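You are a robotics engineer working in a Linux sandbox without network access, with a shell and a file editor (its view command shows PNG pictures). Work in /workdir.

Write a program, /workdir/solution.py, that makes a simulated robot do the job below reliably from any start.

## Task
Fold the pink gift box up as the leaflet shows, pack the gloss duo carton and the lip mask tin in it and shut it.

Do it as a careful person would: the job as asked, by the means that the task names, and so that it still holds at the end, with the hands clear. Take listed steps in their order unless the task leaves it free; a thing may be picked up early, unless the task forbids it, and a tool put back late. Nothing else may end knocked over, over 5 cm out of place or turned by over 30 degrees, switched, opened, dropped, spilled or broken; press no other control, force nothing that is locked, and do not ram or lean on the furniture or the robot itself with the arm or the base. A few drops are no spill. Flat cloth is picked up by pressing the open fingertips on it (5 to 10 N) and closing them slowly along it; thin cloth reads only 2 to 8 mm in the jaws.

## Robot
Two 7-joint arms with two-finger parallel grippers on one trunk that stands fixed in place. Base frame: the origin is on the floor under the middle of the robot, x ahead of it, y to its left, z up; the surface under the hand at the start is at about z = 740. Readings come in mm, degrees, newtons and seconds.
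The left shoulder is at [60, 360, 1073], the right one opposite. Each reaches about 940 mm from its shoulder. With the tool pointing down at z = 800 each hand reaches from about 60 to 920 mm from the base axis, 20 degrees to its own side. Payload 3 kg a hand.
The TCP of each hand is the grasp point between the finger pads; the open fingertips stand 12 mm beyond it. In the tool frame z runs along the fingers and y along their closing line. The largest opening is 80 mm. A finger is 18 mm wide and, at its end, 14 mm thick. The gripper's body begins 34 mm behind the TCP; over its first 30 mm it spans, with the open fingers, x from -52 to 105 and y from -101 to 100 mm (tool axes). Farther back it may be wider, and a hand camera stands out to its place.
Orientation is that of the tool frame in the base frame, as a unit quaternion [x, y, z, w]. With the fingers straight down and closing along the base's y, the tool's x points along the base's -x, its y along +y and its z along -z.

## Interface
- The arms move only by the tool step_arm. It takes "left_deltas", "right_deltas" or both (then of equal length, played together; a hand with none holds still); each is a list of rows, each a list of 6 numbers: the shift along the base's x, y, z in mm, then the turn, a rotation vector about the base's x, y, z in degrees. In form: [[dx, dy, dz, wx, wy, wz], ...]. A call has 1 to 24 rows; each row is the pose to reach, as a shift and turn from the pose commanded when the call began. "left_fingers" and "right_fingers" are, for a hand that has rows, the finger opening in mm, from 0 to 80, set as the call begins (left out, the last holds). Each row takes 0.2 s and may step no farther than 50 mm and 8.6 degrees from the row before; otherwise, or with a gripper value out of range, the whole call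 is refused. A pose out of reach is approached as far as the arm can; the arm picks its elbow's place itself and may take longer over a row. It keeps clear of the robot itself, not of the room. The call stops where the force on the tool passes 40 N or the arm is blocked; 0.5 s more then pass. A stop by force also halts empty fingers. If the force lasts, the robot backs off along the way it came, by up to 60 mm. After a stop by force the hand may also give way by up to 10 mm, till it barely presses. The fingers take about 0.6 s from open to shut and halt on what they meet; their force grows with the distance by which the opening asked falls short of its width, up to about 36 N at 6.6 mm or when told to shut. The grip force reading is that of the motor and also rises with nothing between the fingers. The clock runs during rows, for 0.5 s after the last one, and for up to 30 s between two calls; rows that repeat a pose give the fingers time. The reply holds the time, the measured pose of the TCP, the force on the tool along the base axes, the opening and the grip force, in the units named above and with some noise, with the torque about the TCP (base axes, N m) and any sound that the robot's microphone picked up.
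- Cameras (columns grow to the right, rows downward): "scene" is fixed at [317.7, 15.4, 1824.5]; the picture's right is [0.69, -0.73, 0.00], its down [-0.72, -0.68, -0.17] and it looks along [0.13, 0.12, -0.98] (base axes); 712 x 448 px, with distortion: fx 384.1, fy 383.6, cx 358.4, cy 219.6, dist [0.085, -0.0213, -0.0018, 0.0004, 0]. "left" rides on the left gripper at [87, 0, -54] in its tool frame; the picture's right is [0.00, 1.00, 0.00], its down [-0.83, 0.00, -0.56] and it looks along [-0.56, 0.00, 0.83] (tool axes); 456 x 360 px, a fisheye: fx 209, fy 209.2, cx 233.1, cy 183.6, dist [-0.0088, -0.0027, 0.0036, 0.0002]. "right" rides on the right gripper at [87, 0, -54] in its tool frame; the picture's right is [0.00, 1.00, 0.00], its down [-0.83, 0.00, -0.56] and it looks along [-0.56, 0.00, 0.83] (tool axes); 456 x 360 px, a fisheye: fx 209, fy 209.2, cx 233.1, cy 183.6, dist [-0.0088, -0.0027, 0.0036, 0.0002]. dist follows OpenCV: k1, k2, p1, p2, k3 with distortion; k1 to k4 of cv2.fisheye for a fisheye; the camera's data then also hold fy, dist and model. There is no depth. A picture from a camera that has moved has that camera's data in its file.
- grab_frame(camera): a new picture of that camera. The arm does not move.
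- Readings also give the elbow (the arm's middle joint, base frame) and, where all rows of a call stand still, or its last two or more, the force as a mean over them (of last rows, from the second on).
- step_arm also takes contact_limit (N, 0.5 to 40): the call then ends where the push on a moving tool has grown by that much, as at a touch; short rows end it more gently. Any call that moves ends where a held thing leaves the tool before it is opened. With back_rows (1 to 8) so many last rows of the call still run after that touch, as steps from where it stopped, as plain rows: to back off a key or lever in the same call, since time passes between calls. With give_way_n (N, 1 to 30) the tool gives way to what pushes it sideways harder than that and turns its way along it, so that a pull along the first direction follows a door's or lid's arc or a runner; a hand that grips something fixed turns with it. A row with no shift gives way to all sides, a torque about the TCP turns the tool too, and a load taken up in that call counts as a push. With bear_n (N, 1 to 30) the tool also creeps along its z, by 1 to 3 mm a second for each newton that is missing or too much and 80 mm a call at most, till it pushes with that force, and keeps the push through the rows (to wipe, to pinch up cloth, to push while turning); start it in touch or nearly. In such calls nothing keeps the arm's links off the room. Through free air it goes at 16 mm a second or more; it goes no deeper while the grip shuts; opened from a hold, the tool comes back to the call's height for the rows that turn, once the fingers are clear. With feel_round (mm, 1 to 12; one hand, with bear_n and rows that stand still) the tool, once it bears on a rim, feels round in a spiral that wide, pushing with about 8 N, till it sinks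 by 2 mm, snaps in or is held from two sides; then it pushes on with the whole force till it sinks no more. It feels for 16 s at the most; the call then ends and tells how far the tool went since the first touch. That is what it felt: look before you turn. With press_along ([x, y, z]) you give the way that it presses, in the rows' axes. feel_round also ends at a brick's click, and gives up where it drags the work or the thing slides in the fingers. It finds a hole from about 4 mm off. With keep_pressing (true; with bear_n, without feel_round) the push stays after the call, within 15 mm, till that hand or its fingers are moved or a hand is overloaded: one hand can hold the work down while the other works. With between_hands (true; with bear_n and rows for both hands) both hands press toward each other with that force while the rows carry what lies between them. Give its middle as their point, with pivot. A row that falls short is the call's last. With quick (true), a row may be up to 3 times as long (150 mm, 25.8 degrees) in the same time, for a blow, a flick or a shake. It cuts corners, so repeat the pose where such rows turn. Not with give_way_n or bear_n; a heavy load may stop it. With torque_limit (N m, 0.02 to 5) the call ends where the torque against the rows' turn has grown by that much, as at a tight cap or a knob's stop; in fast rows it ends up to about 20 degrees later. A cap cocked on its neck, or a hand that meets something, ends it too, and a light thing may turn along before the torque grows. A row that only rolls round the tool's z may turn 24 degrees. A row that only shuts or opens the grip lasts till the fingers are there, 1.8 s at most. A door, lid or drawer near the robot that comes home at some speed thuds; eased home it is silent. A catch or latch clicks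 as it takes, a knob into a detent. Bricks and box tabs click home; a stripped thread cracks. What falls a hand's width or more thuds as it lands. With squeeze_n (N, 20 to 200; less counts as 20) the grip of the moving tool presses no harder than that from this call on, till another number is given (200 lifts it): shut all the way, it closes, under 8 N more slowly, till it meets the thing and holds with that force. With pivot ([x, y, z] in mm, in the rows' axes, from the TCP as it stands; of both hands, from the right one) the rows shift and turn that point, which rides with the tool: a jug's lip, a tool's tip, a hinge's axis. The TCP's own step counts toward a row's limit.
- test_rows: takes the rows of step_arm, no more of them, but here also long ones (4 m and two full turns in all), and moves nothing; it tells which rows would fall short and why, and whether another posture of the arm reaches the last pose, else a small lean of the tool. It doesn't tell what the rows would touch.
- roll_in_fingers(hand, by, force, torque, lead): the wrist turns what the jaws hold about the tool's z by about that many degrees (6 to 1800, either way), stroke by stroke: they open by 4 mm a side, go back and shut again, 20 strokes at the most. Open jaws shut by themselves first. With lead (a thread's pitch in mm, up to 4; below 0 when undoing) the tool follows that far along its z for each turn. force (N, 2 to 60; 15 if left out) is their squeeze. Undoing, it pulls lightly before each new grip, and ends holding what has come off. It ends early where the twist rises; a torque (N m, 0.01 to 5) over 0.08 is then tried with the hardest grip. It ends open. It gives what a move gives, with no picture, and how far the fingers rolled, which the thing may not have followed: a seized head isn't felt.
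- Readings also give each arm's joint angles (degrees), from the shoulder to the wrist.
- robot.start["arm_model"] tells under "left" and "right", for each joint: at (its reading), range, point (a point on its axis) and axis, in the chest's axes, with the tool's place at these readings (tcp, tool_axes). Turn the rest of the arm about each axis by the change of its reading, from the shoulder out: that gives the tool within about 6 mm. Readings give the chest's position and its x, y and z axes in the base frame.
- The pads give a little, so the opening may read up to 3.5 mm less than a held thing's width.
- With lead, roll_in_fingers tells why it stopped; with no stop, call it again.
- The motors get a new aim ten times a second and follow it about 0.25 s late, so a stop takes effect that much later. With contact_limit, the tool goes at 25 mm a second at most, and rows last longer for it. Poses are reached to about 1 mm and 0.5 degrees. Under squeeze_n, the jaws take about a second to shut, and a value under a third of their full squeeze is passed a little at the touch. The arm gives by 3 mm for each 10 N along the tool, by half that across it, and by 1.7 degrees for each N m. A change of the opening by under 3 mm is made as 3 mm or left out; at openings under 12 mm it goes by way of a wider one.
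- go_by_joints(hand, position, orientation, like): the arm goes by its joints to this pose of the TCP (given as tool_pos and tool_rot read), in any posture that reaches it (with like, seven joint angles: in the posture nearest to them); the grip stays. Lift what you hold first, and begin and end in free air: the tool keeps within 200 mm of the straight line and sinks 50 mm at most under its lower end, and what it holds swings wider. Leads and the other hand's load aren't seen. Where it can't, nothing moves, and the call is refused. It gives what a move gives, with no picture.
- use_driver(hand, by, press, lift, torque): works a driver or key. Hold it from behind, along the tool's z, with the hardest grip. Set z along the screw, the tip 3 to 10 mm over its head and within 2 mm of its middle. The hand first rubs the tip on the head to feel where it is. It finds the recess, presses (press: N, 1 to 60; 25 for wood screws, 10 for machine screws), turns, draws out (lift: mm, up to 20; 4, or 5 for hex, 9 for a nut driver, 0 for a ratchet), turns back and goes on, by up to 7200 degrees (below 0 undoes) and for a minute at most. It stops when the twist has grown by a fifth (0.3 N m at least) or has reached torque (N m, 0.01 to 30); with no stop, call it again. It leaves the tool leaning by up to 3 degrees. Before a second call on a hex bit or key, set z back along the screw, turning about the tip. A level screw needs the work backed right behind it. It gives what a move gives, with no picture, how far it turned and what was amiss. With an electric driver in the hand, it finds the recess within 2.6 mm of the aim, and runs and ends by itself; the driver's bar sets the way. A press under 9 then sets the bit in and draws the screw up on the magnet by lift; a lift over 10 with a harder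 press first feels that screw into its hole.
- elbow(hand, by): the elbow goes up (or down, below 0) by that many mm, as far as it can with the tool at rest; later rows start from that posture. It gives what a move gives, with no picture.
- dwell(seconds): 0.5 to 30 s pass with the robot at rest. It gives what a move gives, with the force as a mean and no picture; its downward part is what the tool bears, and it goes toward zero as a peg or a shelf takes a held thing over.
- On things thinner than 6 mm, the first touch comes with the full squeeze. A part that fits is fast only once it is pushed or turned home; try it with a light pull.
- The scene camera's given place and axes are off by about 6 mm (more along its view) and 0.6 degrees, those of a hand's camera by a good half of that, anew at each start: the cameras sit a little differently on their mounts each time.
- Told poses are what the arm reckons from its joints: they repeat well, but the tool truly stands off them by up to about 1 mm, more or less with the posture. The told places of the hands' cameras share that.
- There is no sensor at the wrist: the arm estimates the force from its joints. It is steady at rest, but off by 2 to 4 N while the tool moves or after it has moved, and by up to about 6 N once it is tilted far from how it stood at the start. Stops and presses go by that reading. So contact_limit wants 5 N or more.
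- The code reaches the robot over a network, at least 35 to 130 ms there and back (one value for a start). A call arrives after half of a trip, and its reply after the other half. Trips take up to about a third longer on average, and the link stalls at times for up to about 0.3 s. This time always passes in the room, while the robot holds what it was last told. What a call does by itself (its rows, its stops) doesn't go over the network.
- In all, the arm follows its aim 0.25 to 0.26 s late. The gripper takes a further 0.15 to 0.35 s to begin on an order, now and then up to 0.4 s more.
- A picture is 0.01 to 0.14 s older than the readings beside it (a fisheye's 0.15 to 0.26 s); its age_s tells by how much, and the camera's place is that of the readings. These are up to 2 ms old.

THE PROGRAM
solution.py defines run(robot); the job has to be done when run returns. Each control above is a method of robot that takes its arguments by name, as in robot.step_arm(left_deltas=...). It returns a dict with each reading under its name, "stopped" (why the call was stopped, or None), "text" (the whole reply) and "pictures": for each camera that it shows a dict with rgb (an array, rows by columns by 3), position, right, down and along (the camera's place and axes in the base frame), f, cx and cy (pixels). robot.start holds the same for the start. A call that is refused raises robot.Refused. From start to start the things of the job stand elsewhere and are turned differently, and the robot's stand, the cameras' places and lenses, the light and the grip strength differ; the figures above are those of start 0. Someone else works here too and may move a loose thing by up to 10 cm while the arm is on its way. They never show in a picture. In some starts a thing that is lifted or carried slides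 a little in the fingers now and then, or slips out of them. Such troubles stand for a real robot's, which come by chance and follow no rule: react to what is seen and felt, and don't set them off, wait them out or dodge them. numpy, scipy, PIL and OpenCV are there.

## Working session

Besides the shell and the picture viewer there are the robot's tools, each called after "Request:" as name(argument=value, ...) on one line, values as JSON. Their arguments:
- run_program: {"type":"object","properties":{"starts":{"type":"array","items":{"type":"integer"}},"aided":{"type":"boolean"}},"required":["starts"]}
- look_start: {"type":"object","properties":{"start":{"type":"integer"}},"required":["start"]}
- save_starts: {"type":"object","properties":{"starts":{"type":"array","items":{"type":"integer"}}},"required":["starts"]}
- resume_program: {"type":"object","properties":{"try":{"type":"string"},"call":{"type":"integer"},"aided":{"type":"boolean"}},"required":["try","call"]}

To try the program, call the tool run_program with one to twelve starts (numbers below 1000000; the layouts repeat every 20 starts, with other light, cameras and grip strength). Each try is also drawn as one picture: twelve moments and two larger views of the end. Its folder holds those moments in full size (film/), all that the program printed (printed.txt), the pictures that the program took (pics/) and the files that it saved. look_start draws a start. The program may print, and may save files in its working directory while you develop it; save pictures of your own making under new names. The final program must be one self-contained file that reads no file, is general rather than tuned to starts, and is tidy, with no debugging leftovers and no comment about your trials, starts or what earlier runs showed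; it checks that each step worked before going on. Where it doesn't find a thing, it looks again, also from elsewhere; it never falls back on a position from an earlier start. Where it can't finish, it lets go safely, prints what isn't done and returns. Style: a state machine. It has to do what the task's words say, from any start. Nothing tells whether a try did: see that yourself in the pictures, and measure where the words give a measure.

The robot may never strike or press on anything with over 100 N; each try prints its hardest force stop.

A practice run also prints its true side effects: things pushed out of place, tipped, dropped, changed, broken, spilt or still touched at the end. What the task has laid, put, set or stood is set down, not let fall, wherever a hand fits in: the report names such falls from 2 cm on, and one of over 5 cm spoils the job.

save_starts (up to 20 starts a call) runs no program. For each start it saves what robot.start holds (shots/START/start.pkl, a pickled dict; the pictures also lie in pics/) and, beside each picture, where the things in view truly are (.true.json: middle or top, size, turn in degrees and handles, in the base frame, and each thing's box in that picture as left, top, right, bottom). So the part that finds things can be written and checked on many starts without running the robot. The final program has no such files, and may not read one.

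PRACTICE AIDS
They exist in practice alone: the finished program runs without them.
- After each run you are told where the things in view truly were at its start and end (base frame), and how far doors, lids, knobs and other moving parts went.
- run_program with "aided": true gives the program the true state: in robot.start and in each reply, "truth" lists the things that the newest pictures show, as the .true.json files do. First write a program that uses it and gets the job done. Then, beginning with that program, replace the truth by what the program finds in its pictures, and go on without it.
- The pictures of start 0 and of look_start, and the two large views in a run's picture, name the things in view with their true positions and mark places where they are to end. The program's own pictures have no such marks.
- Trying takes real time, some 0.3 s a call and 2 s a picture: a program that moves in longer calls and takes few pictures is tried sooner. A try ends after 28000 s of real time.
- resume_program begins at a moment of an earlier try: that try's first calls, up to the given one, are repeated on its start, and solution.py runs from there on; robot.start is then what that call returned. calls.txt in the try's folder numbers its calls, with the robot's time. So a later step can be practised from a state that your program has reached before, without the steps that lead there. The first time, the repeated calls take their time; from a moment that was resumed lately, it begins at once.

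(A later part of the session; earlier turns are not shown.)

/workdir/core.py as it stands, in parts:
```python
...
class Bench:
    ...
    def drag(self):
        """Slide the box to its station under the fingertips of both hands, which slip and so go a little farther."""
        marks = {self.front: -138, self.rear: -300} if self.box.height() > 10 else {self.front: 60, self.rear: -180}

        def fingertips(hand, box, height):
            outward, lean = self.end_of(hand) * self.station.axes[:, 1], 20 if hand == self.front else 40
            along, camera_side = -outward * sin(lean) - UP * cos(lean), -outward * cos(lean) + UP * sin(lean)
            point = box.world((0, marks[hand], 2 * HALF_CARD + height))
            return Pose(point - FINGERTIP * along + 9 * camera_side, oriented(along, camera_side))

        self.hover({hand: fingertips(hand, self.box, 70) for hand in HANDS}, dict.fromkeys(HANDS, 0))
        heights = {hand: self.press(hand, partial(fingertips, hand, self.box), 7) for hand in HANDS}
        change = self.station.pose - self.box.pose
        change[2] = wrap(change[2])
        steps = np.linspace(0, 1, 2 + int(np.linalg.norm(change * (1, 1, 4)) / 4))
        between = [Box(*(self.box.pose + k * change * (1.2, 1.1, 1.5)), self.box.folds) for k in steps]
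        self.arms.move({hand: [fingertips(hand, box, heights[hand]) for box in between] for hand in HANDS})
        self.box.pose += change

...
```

Request:
run_program(starts=[305,306,307], aided=true)

```text
start 305: the program ran to its end; ended at 84 s after 64 calls; force stops 0; side effects: none; picture: runs/105_start305/film.png
truly, at the start (base frame, mm): pink gift box middle [474.0, 166.0, 741.0], turned 179.0 degrees; gloss duo carton middle [440.0, 441.0, 749.0], turned -19.0 degrees; pink gift box inside top [474.0, 164.0, 743.0], turned 179.0 degrees; lip mask tin middle [425.0, -233.0, 749.0], turned -98.0 degrees; pink gift box left lid wing middle [573.0, -43.0, 741.0], turned to 0.0 degrees (shut 90.0, open 0.0); pink gift box lid flap middle [467.0, -132.0, 741.0], turned to 0.0 degrees (shut 90.0, open 0.0); pink gift box lid middle [469.0, -37.0, 741.0], turned to 0.0 degrees (shut 90.0, open 0.0); pink gift box left back ear middle [585.0, 60.0, 741.0], turned to 0.0 degrees (shut 90.0, open 0.0); pink gift box back wall middle [471.0, 62.0, 741.0], turned to -0.0 degrees (shut 90.0, open 0.0); pink gift box inner wall middle [477.0, 321.0, 741.0], turned to 0.0 degrees (shut 90.0, open 0.0); pink gift box wall top middle [476.0, 296.0, 741.0], turned to -0.0 degrees (shut 90.0, open 0.0); pink gift box front wall middle [476.0, 270.0, 741.0], turned to -0.0 degrees (shut 90.0, open 0.0); pink gift box left front ear middle [590.0, 270.0, 741.0], turned to -0.0 degrees (shut 90.0, open 0.0); pink gift box right lid wing middle [365.0, -38.0, 741.0], turned to 0.0 degrees (shut 90.0, open 0.0); pink gift box left side middle [588.0, 163.0, 741.0], turned to 0.0 degrees (shut 90.0, open 0.0); pink gift box right front ear middle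 [362.0, 275.0, 741.0], turned to -0.0 degrees (shut 90.0, open 0.0)
truly, at the end (base frame, mm): pink gift box middle [499.0, 34.0, 742.0], turned 179.0 degrees; gloss duo carton middle [440.0, 441.0, 749.0], turned -19.0 degrees; pink gift box inside top [499.0, 33.0, 743.0], turned 179.0 degrees; lip mask tin middle [511.0, -345.0, 749.0], turned -98.0 degrees; pink gift box inner wall middle [501.0, 190.0, 742.0], turned to -0.0 degrees (shut 90.0, open 0.0); pink gift box lid flap middle [496.0, -264.0, 742.0], turned to 0.1 degrees (shut 90.0, open 0.0); pink gift box wall top middle [500.0, 164.0, 742.0], turned to -0.0 degrees (shut 90.0, open 0.0); pink gift box lid middle [497.0, -169.0, 741.0], turned to 0.0 degrees (shut 90.0, open 0.0); pink gift box front wall middle [500.0, 139.0, 742.0], turned to 0.0 degrees (shut 90.0, open 0.0); pink gift box left lid wing middle [601.0, -173.0, 742.0], turned to 0.2 degrees (shut 90.0, open 0.0); pink gift box left front ear middle [614.0, 140.0, 742.0], turned to 0.0 degrees (shut 90.0, open 0.0); pink gift box right lid wing middle [392.0, -171.0, 742.0], turned to 0.2 degrees (shut 90.0, open 0.0); pink gift box right front ear middle [386.0, 142.0, 742.0], turned to 0.0 degrees (shut 90.0, open 0.0); pink gift box back wall middle [498.0, -70.0, 742.0], turned to -0.0 degrees (shut 90.0, open 0.0); pink gift box left back ear middle [612.0, -71.0, 742.0], turned to 0.1 degrees (shut 90.0, open 0.0); pink gift box left side middle [613.0, 33.0, 742.0], turned to 0.1 degrees (shut 90.0, open 0.0)
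truly, parts that move: pink gift box left lid wing turns from 90 (shut) to 0 (open) degrees: 0 at the start, 0 to 0.2 on the way, 0.2 at the end; pink gift box lid flap turns from 90 (shut) to 0 (open) degrees: 0 at the start, 0 to 0.1 on the way, 0.1 at the end; pink gift box lid turns from 90 (shut) to 0 (open) degrees: 0 at the start, 0 to 0 on the way, 0 at the end; pink gift box left back ear turns from 90 (shut) to 0 (open) degrees: 0 at the start, 0 to 0.1 on the way, 0.1 at the end; pink gift box back wall turns from 90 (shut) to 0 (open) degrees: -0 at the start, -0 to -0 on the way, -0 at the end; pink gift box inner wall turns from 90 (shut) to 0 (open) degrees: 0 at the start, 0 to 0 on the way, -0 at the end; pink gift box wall top turns from 90 (shut) to 0 (open) degrees: -0 at the start, -0 to -0 on the way, -0 at the end; pink gift box front wall turns from 90 (shut) to 0 (open) degrees: -0 at the start, -0 to -0 on the way, 0 at the end

start 306: the program ran to its end; ended at 109 s after 79 calls; force stops 0; side effects: none; picture: runs/105_start306/film.png
truly, at the start (base frame, mm): pink gift box middle [612.0, -70.0, 741.0], turned 28.0 degrees; gloss duo carton middle [612.0, 358.0, 749.0], turned 161.0 degrees; pink gift box inside top [611.0, -69.0, 743.0], turned 28.0 degrees; lip mask tin middle [535.0, -373.0, 749.0], turned -109.0 degrees; pink gift box left front ear middle [563.0, -219.0, 741.0], turned to -0.0 degrees (shut 90.0, open 0.0); pink gift box left side middle [512.0, -125.0, 741.0], turned to 0.0 degrees (shut 90.0, open 0.0); pink gift box wall top middle [674.0, -185.0, 741.0], turned to -0.0 degrees (shut 90.0, open 0.0); pink gift box inner wall middle [686.0, -207.0, 741.0], turned to 0.0 degrees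 (shut 90.0, open 0.0); pink gift box front wall middle [662.0, -162.0, 741.0], turned to -0.0 degrees (shut 90.0, open 0.0); pink gift box right lid wing middle [606.0, 161.0, 741.0], turned to 0.0 degrees (shut 90.0, open 0.0); pink gift box left back ear middle [463.0, -33.0, 741.0], turned to 0.0 degrees (shut 90.0, open 0.0); pink gift box right front ear middle [763.0, -110.0, 741.0], turned to -0.0 degrees (shut 90.0, open 0.0); pink gift box lid flap middle [471.0, 192.0, 741.0], turned to 0.0 degrees (shut 90.0, open 0.0); pink gift box back wall middle [563.0, 21.0, 741.0], turned to -0.0 degrees (shut 90.0, open 0.0); pink gift box right back ear middle [663.0, 75.0, 741.0], turned to 0.0 degrees (shut 90.0, open 0.0); pink gift box right side middle [713.0, -16.0, 741.0], turned to 0.0 degrees (shut 90.0, open 0.0)
truly, at the end (base frame, mm): pink gift box middle [526.0, -32.0, 742.0], turned 1.0 degrees; gloss duo carton middle [612.0, 358.0, 749.0], turned 161.0 degrees; pink gift box inside top [526.0, -30.0, 743.0], turned 1.0 degrees; lip mask tin middle [535.0, -406.0, 749.0], turned -109.0 degrees; pink gift box inner wall middle [529.0, -187.0, 742.0], turned to -0.0 degrees (shut 90.0, open 0.0); pink gift box lid flap middle [521.0, 266.0, 742.0], turned to 0.1 degrees (shut 90.0, open 0.0); pink gift box wall top middle [528.0, -162.0, 742.0], turned to -0.0 degrees (shut 90.0, open 0.0); pink gift box lid middle [522.0, 172.0, 741.0], turned to 0.0 degrees (shut 90.0, open 0.0); pink gift box front wall middle [528.0, -136.0, 742.0], turned to 0.0 degrees (shut 90.0, open 0.0); pink gift box right lid wing middle [626.0, 176.0, 742.0], turned to 0.2 degrees (shut 90.0, open 0.0); pink gift box right front ear middle [642.0, -136.0, 742.0],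 turned to 0.0 degrees (shut 90.0, open 0.0); pink gift box left lid wing middle [418.0, 173.0, 742.0], turned to 0.2 degrees (shut 90.0, open 0.0); pink gift box left front ear middle [414.0, -140.0, 742.0], turned to 0.0 degrees (shut 90.0, open 0.0); pink gift box back wall middle [524.0, 73.0, 742.0], turned to -0.0 degrees (shut 90.0, open 0.0); pink gift box right back ear middle [638.0, 74.0, 742.0], turned to 0.2 degrees (shut 90.0, open 0.0); pink gift box right side middle [640.0, -30.0, 742.0], turned to 0.1 degrees (shut 90.0, open 0.0)
truly, parts that move: pink gift box left front ear turns from 90 (shut) to 0 (open) degrees: -0 at the start, -0 to -0 on the way, 0 at the end; pink gift box left side turns from 90 (shut) to 0 (open) degrees: 0 at the start, 0 to 0.1 on the way, 0 at the end; pink gift box wall top turns from 90 (shut) to 0 (open) degrees: -0 at the start, -0 to -0 on the way, -0 at the end; pink gift box inner wall turns from 90 (shut) to 0 (open) degrees: 0 at the start, 0 to 0 on the way, -0 at the end; pink gift box front wall turns from 90 (shut) to 0 (open) degrees: -0 at the start, -0 to -0 on the way, 0 at the end; pink gift box right lid wing turns from 90 (shut) to 0 (open) degrees: 0 at the start, 0 to 0.2 on the way, 0.2 at the end; pink gift box left back ear turns from 90 (shut) to 0 (open) degrees: 0 at the start, 0 to 0.1 on the way, 0.1 at the end; pink gift box right front ear turns from 90 (shut) to 0 (open) degrees: -0 at the start, -0 to -0 on the way, 0 at the end

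start 307: the program ran to its end; ended at 98 s after 77 calls; force stops 0; side effects: none; picture: runs/105_start307/film.png
truly, at the start (base frame, mm): pink gift box middle [613.0, -3.0, 741.0], turned -13.0 degrees; gloss duo carton middle [491.0, 360.0, 749.0], turned -19.0 degrees; pink gift box inside top [613.0, -1.0, 743.0], turned -13.0 degrees; lip mask tin middle [583.0, -324.0, 749.0], turned -105.0 degrees; pink gift box inner wall middle [578.0, -155.0, 741.0], turned to 0.0 degrees (shut 90.0, open 0.0); pink gift box wall top middle [583.0, -130.0, 741.0], turned to -0.0 degrees (shut 90.0, open 0.0); pink gift box right front ear middle [700.0, -133.0, 741.0], turned to -0.0 degrees (shut 90.0, open 0.0); pink gift box front wall middle [589.0, -105.0, 741.0], turned to -0.0 degrees (shut 90.0, open 0.0); pink gift box left back ear middle [525.0, 124.0, 741.0], turned to 0.0 degrees (shut 90.0, open 0.0); pink gift box left lid wing middle [558.0, 221.0, 741.0], turned to 0.0 degrees (shut 90.0, open 0.0); pink gift box left front ear middle [478.0, -81.0, 741.0], turned to -0.0 degrees (shut 90.0, open 0.0); pink gift box right side middle [724.0, -29.0, 741.0], turned to 0.0 degrees (shut 90.0, open 0.0); pink gift box left side middle [501.0, 23.0, 741.0], turned to 0.0 degrees (shut 90.0, open 0.0); pink gift box back wall middle [636.0, 99.0, 741.0], turned to -0.0 degrees (shut 90.0, open 0.0); pink gift box lid middle [658.0, 195.0, 741.0], turned to 0.0 degrees (shut 90.0, open 0.0); pink gift box lid flap middle [680.0, 287.0, 741.0], turned to 0.0 degrees (shut 90.0, open 0.0)
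truly, at the end (base frame, mm): pink gift box middle [520.0, -29.0, 742.0], turned -1.0 degrees; gloss duo carton middle [491.0, 360.0, 749.0], turned -19.0 degrees; pink gift box inside top [521.0, -28.0, 743.0], turned -1.0 degrees; lip mask tin middle [535.0, -406.0, 749.0], turned -105.0 degrees; pink gift box lid flap middle [524.0, 268.0, 742.0], turned to 0.2 degrees (shut 90.0, open 0.0); pink gift box inner wall middle [518.0, -185.0, 742.0], turned to -0.0 degrees (shut 90.0, open 0.0); pink gift box lid middle [523.0, 174.0, 741.0], turned to 0.0 degrees (shut 90.0, open 0.0); pink gift box wall top middle [519.0, -160.0, 742.0], turned to -0.0 degrees (shut 90.0, open 0.0); pink gift box front wall middle [519.0, -134.0, 742.0], turned to 0.0 degrees (shut 90.0, open 0.0); pink gift box right lid wing middle [627.0, 175.0, 742.0], turned to 0.2 degrees (shut 90.0, open 0.0); pink gift box right front ear middle [633.0, -138.0, 742.0], turned to 0.0 degrees (shut 90.0, open 0.0); pink gift box left lid wing middle [419.0, 178.0, 742.0], turned to 0.2 degrees (shut 90.0, open 0.0); pink gift box back wall middle [522.0, 75.0, 742.0], turned to -0.0 degrees (shut 90.0, open 0.0); pink gift box left front ear middle [405.0, -135.0, 742.0], turned to 0.0 degrees (shut 90.0, open 0.0); pink gift box right back ear middle [636.0, 73.0, 742.0], turned to 0.0 degrees (shut 90.0, open 0.0); pink gift box right side middle [635.0, -31.0, 742.0], turned to 0.1 degrees (shut 90.0, open 0.0)
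truly, parts that move: pink gift box inner wall turns from 90 (shut) to 0 (open) degrees: 0 at the start, 0 to 0 on the way, -0 at the end; pink gift box wall top turns from 90 (shut) to 0 (open) degrees: -0 at the start, -0 to -0 on the way, -0 at the end; pink gift box right front ear turns from 90 (shut) to 0 (open) degrees: -0 at the start, -0 to -0 on the way, 0 at the end; pink gift box front wall turns from 90 (shut) to 0 (open) degrees: -0 at the start, -0 to -0 on the way, 0 at the end; pink gift box left back ear turns from 90 (shut) to 0 (open) degrees: 0 at the start, 0 to 0 on the way, 0 at the end; pink gift box left lid wing turns from 90 (shut) to 0 (open) degrees: 0 at the start, 0 to 0.2 on the way, 0.2 at the end; pink gift box left front ear turns from 90 (shut) to 0 (open) degrees: -0 at the start, -0 to -0 on the way, 0 at the end; pink gift box right side turns from 90 (shut) to 0 (open) degrees: 0 at the start, 0 to 0.1 on the way, 0.1 at the end
```

```bash
cd /workdir; for d in runs/105*; do echo $d; sed -n '/move_box/,$p' $d/log.txt | cut -c1-90 | sed -E 's/ w[0-9]+ g[0-9]+//g' | grep -v ",[0-9][0-9]\+) (" | grep -v '^ *[0-9]*$'; done
```

```text
runs/105_start305
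[37] t=53 move_box (474,164,89)
     42 F (0,52,6) (0,1,3)
     43 F (0,52,6) (-1,0,7)
     45 L (0,-173,9) (0,-2,6)
     47 F (17,-48,6) (-2,3,7) L (25,-271,9) (1,2,7)
     48 F (26,-95,6) (0,4,6) L (36,-319,9) (-1,1,9)
  51 err[ 0.1 -3.  -0.4] moved 14 
     56 F (-1,52,6) (-2,2,2)
     59 L (1,-173,9) (0,-1,5)
     60 L (1,-173,9) (-1,-2,8)
     61 F (-13,35,6) (2,3,5) L (-2,-189,9) (1,0,8)
[64] t=84 start_sides (499,33,89)
runs/105_start306
[37] t=54 move_box (612,-69,-62)
     45 F (5,51,6) (0,-2,4)
     47 F (-65,-7,6) (2,1,7) L (28,-209,9) (-4,1,8)
  51 err[ 0.4  0.9 -0.3] moved 72  2s
     56 L (-2,-173,9) (-4,0,8)
     58 F (1,52,6) (0,0,2)
     60 F (1,52,6) (-1,0,8)
     61 F (-77,22,6) (5,0,6) L (-3,-190,9) (-3,1,8)
  64 err[-0.   0.8  0.2] moved 23  2s
     71 L (0,-172,9) (-4,-1,10)
     73 F (1,52,6) (-1,0,2)
     75 F (1,52,6) (0,0,5)
     76 F (-24,47,6) (3,0,9) L (-5,-175,9) (1,1,8)
  79 err[0.  1.5 0.1] moved 8 
[79] t=109 start_sides (526,-31,-89)
runs/105_start307
[37] t=54 move_box (613,-3,257)
     42 L (2,-174,9) (-1,1,4)
     45 F (-2,52,6) (-1,2,4)
     47 F (-2,52,6) (-2,2,7)
     48 F (-69,93,6) (3,-1,6) L (-131,-124,9) (2,-2,6)
     49 F (-84,101,6) (2,-1,6) L (-160,-112,9) (4,-2,7)
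  52 err[ 0.7 -0.   0.7] moved 29 
     57 L (1,-173,9) (-1,0,4)
     60 F (-2,51,6) (-4,2,6)
     61 F (-3,57,6) (-1,0,6) L (-27,-167,9) (4,-1,6)
  64 err[ 0.3 -0.1  0.5] moved 10 
     69 L (1,-173,9) (0,2,3)
     70 L (1,-173,9) (0,2,6)
     72 F (0,52,6) (0,1,3)
     74 F (-1,52,6) (0,-1,6) L (-6,-174,9) (5,1,7)
[77] t=98 start_sides (521,-30,269)
```

```bash
cd /workdir; sed -i 's/partial(fingertips, hand, self.box), 7)/partial(fingertips, hand, self.box), 8)/' src/f_bench.py; ./build.sh; python3 /tmp/u.py; awk 'length>120' core.py | wc -l; cp core.py solution.py; cp core.py tmp/candidate_v3.py; diff tmp/candidate_v2.py solution.py | grep -c '^[<>]'
```

```text
0
17
```

Request:
run_program(starts=[310,311,312,313,314,315,316,317,318,319])

```text
start 310: the program ran to its end; ended at 767 s after 435 calls; force stops 0; side effects: none; picture: runs/106_start310/film.png
truly, at the start (base frame, mm): pink gift box middle [497.0, 185.0, 741.0], turned 153.0 degrees; gloss duo carton middle [506.0, 521.0, 749.0], turned -37.0 degrees; pink gift box inside top [496.0, 183.0, 743.0], turned 153.0 degrees; lip mask tin middle [451.0, -177.0, 749.0], turned -109.0 degrees; pink gift box left back ear middle [551.0, 41.0, 741.0], turned to 0.0 degrees (shut 90.0, open 0.0); pink gift box left lid wing middle [495.0, -46.0, 741.0], turned to 0.0 degrees (shut 90.0, open 0.0); pink gift box right front ear middle [444.0, 332.0, 741.0], turned to -0.0 degrees (shut 90.0, open 0.0); pink gift box inner wall middle [568.0, 323.0, 741.0], turned to 0.0 degrees (shut 90.0, open 0.0); pink gift box back wall middle [449.0, 92.0, 741.0], turned to -0.0 degrees (shut 90.0, open 0.0); pink gift box lid middle [404.0, 4.0, 741.0], turned to 0.0 degrees (shut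 90.0, open 0.0); pink gift box wall top middle [556.0, 301.0, 741.0], turned to -0.0 degrees (shut 90.0, open 0.0); pink gift box left side middle [598.0, 133.0, 741.0], turned to 0.0 degrees (shut 90.0, open 0.0); pink gift box front wall middle [544.0, 278.0, 741.0], turned to -0.0 degrees (shut 90.0, open 0.0); pink gift box lid flap middle [361.0, -80.0, 741.0], turned to 0.0 degrees (shut 90.0, open 0.0); pink gift box right side middle [395.0, 237.0, 741.0], turned to 0.0 degrees (shut 90.0, open 0.0); gift box leaflet middle [804.0, 152.0, 873.0], turned -85.0 degrees
truly, at the end (base frame, mm): pink gift box inside top [551.0, 174.0, 743.0], turned -179.0 degrees; pink gift box wall top middle [550.0, 254.0, 786.0], turned to 95.0 degrees (shut 90.0, open 0.0); pink gift box front wall middle [550.0, 257.0, 764.0], turned to 89.4 degrees (shut 90.0, open 0.0); pink gift box inner wall middle [550.0, 250.0, 764.0], turned to 84.1 degrees (shut 90.0, open 0.0); pink gift box lid flap middle [550.0, 246.0, 763.0], turned to 84.8 degrees (shut 90.0, open 0.0); pink gift box lid middle [551.0, 168.0, 784.0], turned to 94.7 degrees (shut 90.0, open 0.0); pink gift box left side middle [642.0, 176.0, 764.0], turned to 89.8 degrees (shut 90.0, open 0.0); pink gift box right lid wing middle [464.0, 170.0, 766.0], turned to 92.1 degrees (shut 90.0, open 0.0); pink gift box right side middle [459.0, 174.0, 764.0], turned to 89.8 degrees (shut 90.0, open 0.0); pink gift box back wall middle [551.0, 93.0, 764.0], turned to 87.3 degrees (shut 90.0, open 0.0); gift box leaflet middle [804.0, 152.0, 873.0], turned -85.0 degrees; dishtowel middle [674.0, 776.0, 759.0], its own corners [[647.0, 861.0, 743.0], [567.0, 703.0, 743.0], [762.0, 685.0, 743.0], [710.0, 912.0, 743.0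]], 31% lying open
truly, parts that move: pink gift box left back ear turns from 90 (shut) to 0 (open) degrees: 0 at the start, -18.3 to 147.8 on the way, 89.4 at the end; pink gift box left lid wing turns from 90 (shut) to 0 (open) degrees: 0 at the start, 0 to 162.9 on the way, 94.1 at the end; pink gift box right front ear turns from 90 (shut) to 0 (open) degrees: -0 at the start, -19.8 to 148.8 on the way, 89.6 at the end; pink gift box inner wall turns from 90 (shut) to 0 (open) degrees: 0 at the start, -3.9 to 108.6 on the way, 84.1 at the end; pink gift box back wall turns from 90 (shut) to 0 (open) degrees: -0 at the start, -3 to 90.5 on the way, 87.3 at the end; pink gift box lid turns from 90 (shut) to 0 (open) degrees: 0 at the start, -0.5 to 94.7 on the way, 94.7 at the end; pink gift box wall top turns from 90 (shut) to 0 (open) degrees: -0 at the start, -0 to 135.7 on the way, 95 at the end; pink gift box left side turns from 90 (shut) to 0 (open) degrees: 0 at the start, 0 to 144.4 on the way, 89.8 at the end

start 311: the program ran to its end; ended at 752 s after 427 calls; force stops 0; side effects: none; picture: runs/106_start311/film.png
truly, at the start (base frame, mm): pink gift box middle [500.0, 187.0, 741.0], turned 169.0 degrees; gloss duo carton middle [529.0, 467.0, 749.0], turned 159.0 degrees; pink gift box inside top [499.0, 185.0, 743.0], turned 169.0 degrees; lip mask tin middle [512.0, -273.0, 749.0], turned -89.0 degrees; gift box leaflet middle [833.0, 70.0, 873.0], turned -107.0 degrees; pink gift box left lid wing middle [562.0, -35.0, 741.0], turned to 0.0 degrees (shut 90.0, open 0.0); pink gift box left back ear middle [592.0, 64.0, 741.0], turned to 0.0 degrees (shut 90.0, open 0.0); pink gift box right front ear middle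 [408.0, 314.0, 741.0], turned to -0.0 degrees (shut 90.0, open 0.0); pink gift box right side middle [388.0, 209.0, 741.0], turned to 0.0 degrees (shut 90.0, open 0.0); pink gift box left side middle [612.0, 165.0, 741.0], turned to 0.0 degrees (shut 90.0, open 0.0); pink gift box inner wall middle [530.0, 340.0, 741.0], turned to 0.0 degrees (shut 90.0, open 0.0); pink gift box wall top middle [525.0, 315.0, 741.0], turned to -0.0 degrees (shut 90.0, open 0.0); pink gift box front wall middle [520.0, 289.0, 741.0], turned to -0.0 degrees (shut 90.0, open 0.0); pink gift box lid middle [461.0, -12.0, 741.0], turned to 0.0 degrees (shut 90.0, open 0.0); pink gift box back wall middle [480.0, 85.0, 741.0], turned to -0.0 degrees (shut 90.0, open 0.0); pink gift box lid flap middle [443.0, -105.0, 741.0], turned to 0.0 degrees (shut 90.0, open 0.0)
truly, at the end (base frame, mm): pink gift box middle [524.0, 177.0, 742.0], turned -179.0 degrees; pink gift box inside top [524.0, 175.0, 743.0], turned -179.0 degrees; pink gift box wall top middle [523.0, 255.0, 786.0], turned to 95.0 degrees (shut 90.0, open 0.0); pink gift box front wall middle [523.0, 258.0, 764.0], turned to 89.4 degrees (shut 90.0, open 0.0); pink gift box inner wall middle [523.0, 251.0, 764.0], turned to 84.1 degrees (shut 90.0, open 0.0); pink gift box lid flap middle [523.0, 247.0, 763.0], turned to 84.8 degrees (shut 90.0, open 0.0); pink gift box lid middle [524.0, 169.0, 784.0], turned to 94.7 degrees (shut 90.0, open 0.0); pink gift box left side middle [615.0, 178.0, 764.0], turned to 89.8 degrees (shut 90.0, open 0.0); pink gift box right side middle [432.0, 175.0, 764.0], turned to 89.8 degrees (shut 90.0, open 0.0); pink gift box right lid wing middle [437.0, 171.0, 766.0], turned to 90.4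 degrees (shut 90.0, open 0.0); pink gift box back wall middle [525.0, 94.0, 764.0], turned to 87.3 degrees (shut 90.0, open 0.0); gift box leaflet middle [833.0, 70.0, 873.0], turned -107.0 degrees; dishtowel middle [724.0, 726.0, 759.0], its own corners [[697.0, 811.0, 743.0], [618.0, 653.0, 743.0], [812.0, 635.0, 743.0], [760.0, 862.0, 743.0]], 31% lying open
truly, parts that move: pink gift box left lid wing turns from 90 (shut) to 0 (open) degrees: 0 at the start, 0 to 163.3 on the way, 94.2 at the end; pink gift box left back ear turns from 90 (shut) to 0 (open) degrees: 0 at the start, -18.3 to 146.7 on the way, 89.4 at the end; pink gift box right front ear turns from 90 (shut) to 0 (open) degrees: -0 at the start, -20.4 to 149.8 on the way, 89.6 at the end; pink gift box right side turns from 90 (shut) to 0 (open) degrees: 0 at the start, 0 to 145.4 on the way, 89.8 at the end; pink gift box left side turns from 90 (shut) to 0 (open) degrees: 0 at the start, 0 to 144.4 on the way, 89.8 at the end; pink gift box inner wall turns from 90 (shut) to 0 (open) degrees: 0 at the start, -4.3 to 108.7 on the way, 84.1 at the end; pink gift box wall top turns from 90 (shut) to 0 (open) degrees: -0 at the start, -0 to 137.9 on the way, 95 at the end; pink gift box front wall turns from 90 (shut) to 0 (open) degrees: -0 at the start, -0.1 to 90.7 on the way, 89.4 at the end

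start 312: the program ran to its end; ended at 761 s after 450 calls; force stops 1, the hardest at 40 N; side effects: none; picture: runs/106_start312/film.png
truly, at the start (base frame, mm): pink gift box middle [505.0, 116.0, 741.0], turned -163.0 degrees; gloss duo carton middle [535.0, 415.0, 749.0], turned -82.0 degrees; pink gift box inside top [505.0, 114.0, 743.0], turned -163.0 degrees; lip mask tin middle [521.0, -297.0, 749.0], turned -97.0 degrees; gift box leaflet middle [819.0, 32.0, 873.0], turned -90.0 degrees; pink gift box left lid wing middle [663.0, -52.0, 741.0], turned to 0.0 degrees (shut 90.0, open 0.0); pink gift box lid flap middle [589.0, -170.0, 741.0], turned to 0.0 degrees (shut 90.0, open 0.0); pink gift box lid middle [562.0, -79.0, 741.0], turned to 0.0 degrees (shut 90.0, open 0.0); pink gift box left back ear middle [643.0, 49.0, 741.0], turned to 0.0 degrees (shut 90.0, open 0.0); pink gift box left front ear middle [584.0, 251.0, 741.0], turned to -0.0 degrees (shut 90.0, open 0.0); pink gift box inner wall middle [460.0, 265.0, 741.0], turned to 0.0 degrees (shut 90.0, open 0.0); pink gift box back wall middle [534.0, 16.0, 741.0], turned to -0.0 degrees (shut 90.0, open 0.0); pink gift box right lid wing middle [463.0, -111.0, 741.0], turned to 0.0 degrees (shut 90.0, open 0.0); pink gift box wall top middle [468.0, 241.0, 741.0], turned to -0.0 degrees (shut 90.0, open 0.0); pink gift box front wall middle [475.0, 216.0, 741.0], turned to -0.0 degrees (shut 90.0, open 0.0); pink gift box right back ear middle [425.0, -16.0, 741.0], turned to 0.0 degrees (shut 90.0, open 0.0)
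truly, at the end (base frame, mm): pink gift box inside top [567.0, 174.0, 743.0], turned 180.0 degrees; pink gift box wall top middle [567.0, 255.0, 786.0], turned to 95.0 degrees (shut 90.0, open 0.0); pink gift box front wall middle [567.0, 258.0, 764.0], turned to 89.4 degrees (shut 90.0, open 0.0); pink gift box inner wall middle [567.0, 251.0, 764.0], turned to 84.1 degrees (shut 90.0, open 0.0); pink gift box lid flap middle [567.0, 246.0, 766.0], turned to 85.9 degrees (shut 90.0, open 0.0); pink gift box lid middle [567.0, 169.0, 785.0], turned to 93.6 degrees (shut 90.0, open 0.0); pink gift box left side middle [658.0, 176.0, 764.0], turned to 89.8 degrees (shut 90.0, open 0.0); pink gift box right lid wing middle [480.0, 172.0, 768.0], turned to 90.9 degrees (shut 90.0, open 0.0); pink gift box right side middle [475.0, 177.0, 764.0], turned to 89.8 degrees (shut 90.0, open 0.0); pink gift box back wall middle [566.0, 93.0, 764.0], turned to 87.2 degrees (shut 90.0, open 0.0); dishtowel middle [724.0, 676.0, 759.0], its own corners [[697.0, 761.0, 743.0], [618.0, 603.0, 743.0], [812.0, 585.0, 743.0], [760.0, 812.0, 743.0]], 31% lying open; gift box leaflet middle [819.0, 32.0, 873.0], turned -90.0 degrees
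truly, parts that move: pink gift box left lid wing turns from 90 (shut) to 0 (open) degrees: 0 at the start, 0 to 162.7 on the way, 93.6 at the end; pink gift box lid flap turns from 90 (shut) to 0 (open) degrees: 0 at the start, 0 to 96.4 on the way, 85.9 at the end; pink gift box lid turns from 90 (shut) to 0 (open) degrees: 0 at the start, -0.4 to 93.6 on the way, 93.6 at the end; pink gift box left back ear turns from 90 (shut) to 0 (open) degrees: 0 at the start, -16.3 to 146.2 on the way, 89.4 at the end; pink gift box left front ear turns from 90 (shut) to 0 (open) degrees: -0 at the start, -15.9 to 147.3 on the way, 89.6 at the end; pink gift box inner wall turns from 90 (shut) to 0 (open) degrees: 0 at the start, -3 to 109 on the way, 84.1 at the end; pink gift box back wall turns from 90 (shut) to 0 (open) degrees: -0 at the start, -1.1 to 90.6 on the way, 87.2 at the end; pink gift box right lid wing turns from 90 (shut) to 0 (open) degrees: 0 at the start, 0 to 158 on the way, 90.9 at the end
Trouble at 'clear_goods': the fingers do not pass round the gloss duo carton
Trouble at 'lock_front': the arm stopped in row 1 (right hand): the force on the tool passed its limit at 40 N (the readings are from after the stop); the commanded pose is now the measured one

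start 313: the program ran to its end; ended at 733 s after 435 calls; force stops 0; side effects: none; picture: runs/106_start313/film.png
truly, at the start (base frame, mm): pink gift box middle [504.0, 50.0, 741.0], turned -179.0 degrees; gloss duo carton middle [447.0, 317.0, 749.0], turned -33.0 degrees; pink gift box inside top [504.0, 48.0, 743.0], turned -179.0 degrees; lip mask tin middle [417.0, -308.0, 749.0], turned -103.0 degrees; pink gift box left lid wing middle [612.0, -155.0, 741.0], turned to 0.0 degrees (shut 90.0, open 0.0); pink gift box lid flap middle [509.0, -248.0, 741.0], turned to 0.0 degrees (shut 90.0, open 0.0); pink gift box lid middle [508.0, -153.0, 741.0], turned to 0.0 degrees (shut 90.0, open 0.0); pink gift box inner wall middle [502.0, 205.0, 741.0], turned to 0.0 degrees (shut 90.0, open 0.0); pink gift box wall top middle [503.0, 180.0, 741.0], turned to -0.0 degrees (shut 90.0, open 0.0); pink gift box front wall middle [503.0, 154.0, 741.0], turned to -0.0 degrees (shut 90.0, open 0.0); pink gift box left back ear middle [620.0, -52.0, 741.0], turned to 0.0 degrees (shut 90.0, open 0.0); pink gift box back wall middle [506.0, -54.0, 741.0], turned to -0.0 degrees (shut 90.0, open 0.0); pink gift box right lid wing middle [403.0, -158.0, 741.0], turned to 0.0 degrees (shut 90.0, open 0.0); pink gift box left front ear middle [617.0, 158.0, 741.0], turned to -0.0 degrees (shut 90.0, open 0.0); pink gift box right front ear middle [389.0, 155.0, 741.0], turned to -0.0 degrees (shut 90.0, open 0.0); gift box leaflet middle [782.0, 11.0, 873.0], turned -101.0 degrees
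truly, at the end (base frame, mm): pink gift box middle [495.0, 176.0, 742.0], turned -179.0 degrees; pink gift box inside top [495.0, 174.0, 743.0], turned -179.0 degrees; pink gift box wall top middle [493.0, 254.0, 786.0], turned to 95.0 degrees (shut 90.0, open 0.0); pink gift box front wall middle [493.0, 258.0, 764.0], turned to 89.4 degrees (shut 90.0, open 0.0); pink gift box inner wall middle [493.0, 250.0, 764.0], turned to 84.1 degrees (shut 90.0, open 0.0); pink gift box lid flap middle [493.0, 246.0, 763.0], turned to 84.8 degrees (shut 90.0, open 0.0); pink gift box lid middle [495.0, 169.0, 784.0], turned to 94.8 degrees (shut 90.0, open 0.0); pink gift box left side middle [586.0, 177.0, 764.0], turned to 89.8 degrees (shut 90.0, open 0.0); pink gift box right side middle [403.0, 174.0, 764.0], turned to 89.8 degrees (shut 90.0, open 0.0); pink gift box right lid wing middle [408.0, 170.0, 766.0], turned to 91.4 degrees (shut 90.0, open 0.0); pink gift box back wall middle [496.0, 93.0, 764.0], turned to 87.3 degrees (shut 90.0, open 0.0); dishtowel middle [674.0, 626.0, 759.0], its own corners [[647.0, 711.0, 743.0], [567.0, 553.0, 743.0], [762.0, 535.0, 743.0], [710.0, 762.0, 743.0]], 31% lying open; gift box leaflet middle [782.0, 11.0, 873.0], turned -101.0 degrees
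truly, parts that move: pink gift box left lid wing turns from 90 (shut) to 0 (open) degrees: 0 at the start, 0 to 163.8 on the way, 94.5 at the end; pink gift box lid flap turns from 90 (shut) to 0 (open) degrees: 0 at the start, 0 to 97.3 on the way, 84.8 at the end; pink gift box lid turns from 90 (shut) to 0 (open) degrees: 0 at the start, -0.5 to 94.8 on the way, 94.8 at the end; pink gift box inner wall turns from 90 (shut) to 0 (open) degrees: 0 at the start, -3.6 to 108.4 on the way, 84.1 at the end; pink gift box wall top turns from 90 (shut) to 0 (open) degrees: -0 at the start, -0 to 136.7 on the way, 95 at the end; pink gift box front wall turns from 90 (shut) to 0 (open) degrees: -0 at the start, -0.1 to 90.5 on the way, 89.4 at the end; pink gift box left back ear turns from 90 (shut) to 0 (open) degrees: 0 at the start, -18.1 to 146.8 on the way, 89.4 at the end; pink gift box back wall turns from 90 (shut) to 0 (open) degrees: -0 at the start, -4.7 to 90.5 on the way, 87.3 at the end

start 314: the program ran to its end; ended at 754 s after 418 calls; force stops 0; side effects: none; picture: runs/106_start314/film.png
truly, at the start (base frame, mm): pink gift box middle [618.0, 93.0, 741.0], turned -150.0 degrees; gloss duo carton middle [650.0, 458.0, 749.0], turned -35.0 degrees; pink gift box inside top [619.0, 92.0, 743.0], turned -150.0 degrees; lip mask tin middle [585.0, -233.0, 749.0], turned -124.0 degrees; pink gift box right back ear middle [572.0, -54.0, 741.0], turned to 0.0 degrees (shut 90.0, open 0.0); pink gift box right side middle [520.0, 35.0, 741.0], turned to 0.0 degrees (shut 90.0, open 0.0); pink gift box right lid wing middle [633.0, -137.0, 741.0], turned to 0.0 degrees (shut 90.0, open 0.0); pink gift box right front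 ear middle [466.0, 128.0, 741.0], turned to -0.0 degrees (shut 90.0, open 0.0); pink gift box back wall middle [671.0, 3.0, 741.0], turned to -0.0 degrees (shut 90.0, open 0.0); pink gift box lid middle [721.0, -82.0, 741.0], turned to 0.0 degrees (shut 90.0, open 0.0); pink gift box front wall middle [565.0, 183.0, 741.0], turned to -0.0 degrees (shut 90.0, open 0.0); pink gift box wall top middle [552.0, 205.0, 741.0], turned to -0.0 degrees (shut 90.0, open 0.0); pink gift box lid flap middle [769.0, -164.0, 741.0], turned to 0.0 degrees (shut 90.0, open 0.0); pink gift box inner wall middle [539.0, 227.0, 741.0], turned to 0.0 degrees (shut 90.0, open 0.0); pink gift box left back ear middle [769.0, 61.0, 741.0], turned to 0.0 degrees (shut 90.0, open 0.0); pink gift box left side middle [717.0, 151.0, 741.0], turned to 0.0 degrees (shut 90.0, open 0.0)
truly, at the end (base frame, mm): pink gift box inside top [606.0, 174.0, 743.0], turned 180.0 degrees; pink gift box wall top middle [606.0, 254.0, 786.0], turned to 94.9 degrees (shut 90.0, open 0.0); pink gift box front wall middle [607.0, 257.0, 764.0], turned to 89.4 degrees (shut 90.0, open 0.0); pink gift box inner wall middle [606.0, 250.0, 764.0], turned to 84.2 degrees (shut 90.0, open 0.0); pink gift box lid flap middle [606.0, 245.0, 764.0], turned to 85.3 degrees (shut 90.0, open 0.0); pink gift box lid middle [606.0, 168.0, 784.0], turned to 94.3 degrees (shut 90.0, open 0.0); pink gift box left side middle [698.0, 175.0, 764.0], turned to 89.8 degrees (shut 90.0, open 0.0); pink gift box right lid wing middle [519.0, 171.0, 767.0], turned to 89.4 degrees (shut 90.0, open 0.0); pink gift box right side middle [515.0, 176.0, 764.0], turned to 89.8 degrees (shut 90.0, open 0.0); pink gift box back wall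 middle [606.0, 93.0, 764.0], turned to 87.3 degrees (shut 90.0, open 0.0); gift box leaflet middle [979.0, 189.0, 873.0], turned -86.0 degrees; dishtowel middle [824.0, 726.0, 759.0], its own corners [[797.0, 811.0, 743.0], [717.0, 653.0, 743.0], [912.0, 635.0, 743.0], [860.0, 862.0, 743.0]], 31% lying open
truly, parts that move: pink gift box right back ear turns from 90 (shut) to 0 (open) degrees: 0 at the start, -18.7 to 149.4 on the way, 89.4 at the end; pink gift box right side turns from 90 (shut) to 0 (open) degrees: 0 at the start, 0 to 144.5 on the way, 89.8 at the end; pink gift box right lid wing turns from 90 (shut) to 0 (open) degrees: 0 at the start, 0 to 155.2 on the way, 89.4 at the end; pink gift box right front ear turns from 90 (shut) to 0 (open) degrees: -0 at the start, -18.3 to 148.9 on the way, 89.6 at the end; pink gift box back wall turns from 90 (shut) to 0 (open) degrees: -0 at the start, -4.9 to 90.5 on the way, 87.3 at the end; pink gift box lid turns from 90 (shut) to 0 (open) degrees: 0 at the start, -0.5 to 94.3 on the way, 94.3 at the end; pink gift box front wall turns from 90 (shut) to 0 (open) degrees: -0 at the start, -0.1 to 91.2 on the way, 89.4 at the end; pink gift box wall top turns from 90 (shut) to 0 (open) degrees: -0 at the start, -0 to 137.9 on the way, 94.9 at the end

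start 315: the program ran to its end; ended at 715 s after 424 calls; force stops 1, the hardest at 40 N; side effects: none; picture: runs/106_start315/film.png
truly, at the start (base frame, mm): pink gift box middle [426.0, 130.0, 741.0], turned -170.0 degrees; gloss duo carton middle [495.0, 460.0, 749.0], turned 48.0 degrees; pink gift box inside top [426.0, 129.0, 743.0], turned -170.0 degrees; lip mask tin middle [441.0, -270.0, 749.0], turned -71.0 degrees; pink gift box left front ear middle [520.0, 255.0, 741.0], turned to -0.0 degrees (shut 90.0, open 0.0); pink gift box inner wall middle [399.0, 284.0, 741.0], turned to 0.0 degrees (shut 90.0, open 0.0); pink gift box wall top middle [404.0, 259.0, 741.0], turned to -0.0 degrees (shut 90.0, open 0.0); pink gift box left lid wing middle [563.0, -55.0, 741.0], turned to 0.0 degrees (shut 90.0, open 0.0); pink gift box front wall middle [408.0, 233.0, 741.0], turned to -0.0 degrees (shut 90.0, open 0.0); pink gift box lid flap middle [476.0, -163.0, 741.0], turned to 0.0 degrees (shut 90.0, open 0.0); pink gift box left side middle [538.0, 150.0, 741.0], turned to 0.0 degrees (shut 90.0, open 0.0); pink gift box lid middle [460.0, -70.0, 741.0], turned to 0.0 degrees (shut 90.0, open 0.0); gift box leaflet middle [746.0, 128.0, 873.0], turned -81.0 degrees; pink gift box left back ear middle [555.0, 48.0, 741.0], turned to 0.0 degrees (shut 90.0, open 0.0); pink gift box right front ear middle [295.0, 216.0, 741.0], turned to -0.0 degrees (shut 90.0, open 0.0); pink gift box back wall middle [443.0, 28.0, 741.0], turned to -0.0 degrees (shut 90.0, open 0.0)
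truly, at the end (base frame, mm): pink gift box inside top [483.0, 175.0, 743.0], turned -179.0 degrees; pink gift box wall top middle [481.0, 255.0, 786.0], turned to 95.1 degrees (shut 90.0, open 0.0); pink gift box front wall middle [481.0, 259.0, 764.0], turned to 89.4 degrees (shut 90.0, open 0.0); pink gift box inner wall middle [481.0, 251.0, 764.0], turned to 84.0 degrees (shut 90.0, open 0.0); pink gift box lid flap middle [481.0, 247.0, 764.0], turned to 85.1 degrees (shut 90.0, open 0.0); pink gift box lid middle [483.0, 170.0, 784.0], turned to 94.5 degrees (shut 90.0, open 0.0); pink gift box left side middle [574.0, 179.0, 764.0], turned to 89.8 degrees (shut 90.0, open 0.0); pink gift box right lid wing middle [397.0, 170.0, 767.0], turned to 92.3 degrees (shut 90.0, open 0.0); pink gift box right side middle [391.0, 175.0, 764.0], turned to 89.8 degrees (shut 90.0, open 0.0); pink gift box back wall middle [484.0, 94.0, 764.0], turned to 87.3 degrees (shut 90.0, open 0.0); gift box leaflet middle [746.0, 128.0, 873.0], turned -81.0 degrees; dishtowel middle [674.0, 726.0, 759.0], its own corners [[647.0, 811.0, 743.0], [568.0, 653.0, 743.0], [762.0, 635.0, 743.0], [710.0, 862.0, 743.0]], 31% lying open
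truly, parts that move: pink gift box left front ear turns from 90 (shut) to 0 (open) degrees: -0 at the start, -16.7 to 147.9 on the way, 89.6 at the end; pink gift box inner wall turns from 90 (shut) to 0 (open) degrees: 0 at the start, -3.7 to 110 on the way, 84 at the end; pink gift box wall top turns from 90 (shut) to 0 (open) degrees: -0 at the start, -0 to 136 on the way, 95.1 at the end; pink gift box left lid wing turns from 90 (shut) to 0 (open) degrees: 0 at the start, 0 to 164.5 on the way, 94.9 at the end; pink gift box front wall turns from 90 (shut) to 0 (open) degrees: -0 at the start, -0.1 to 90.6 on the way, 89.4 at the end; pink gift box lid flap turns from 90 (shut) to 0 (open) degrees: 0 at the start, 0 to 100.8 on the way, 85.1 at the end; pink gift box left side turns from 90 (shut) to 0 (open) degrees: 0 at the start, 0 to 143.9 on the way, 89.8 at the end; pink gift box lid turns from 90 (shut) to 0 (open) degrees: 0 at the start, -0.5 to 94.5 on the way, 94.5 at the end
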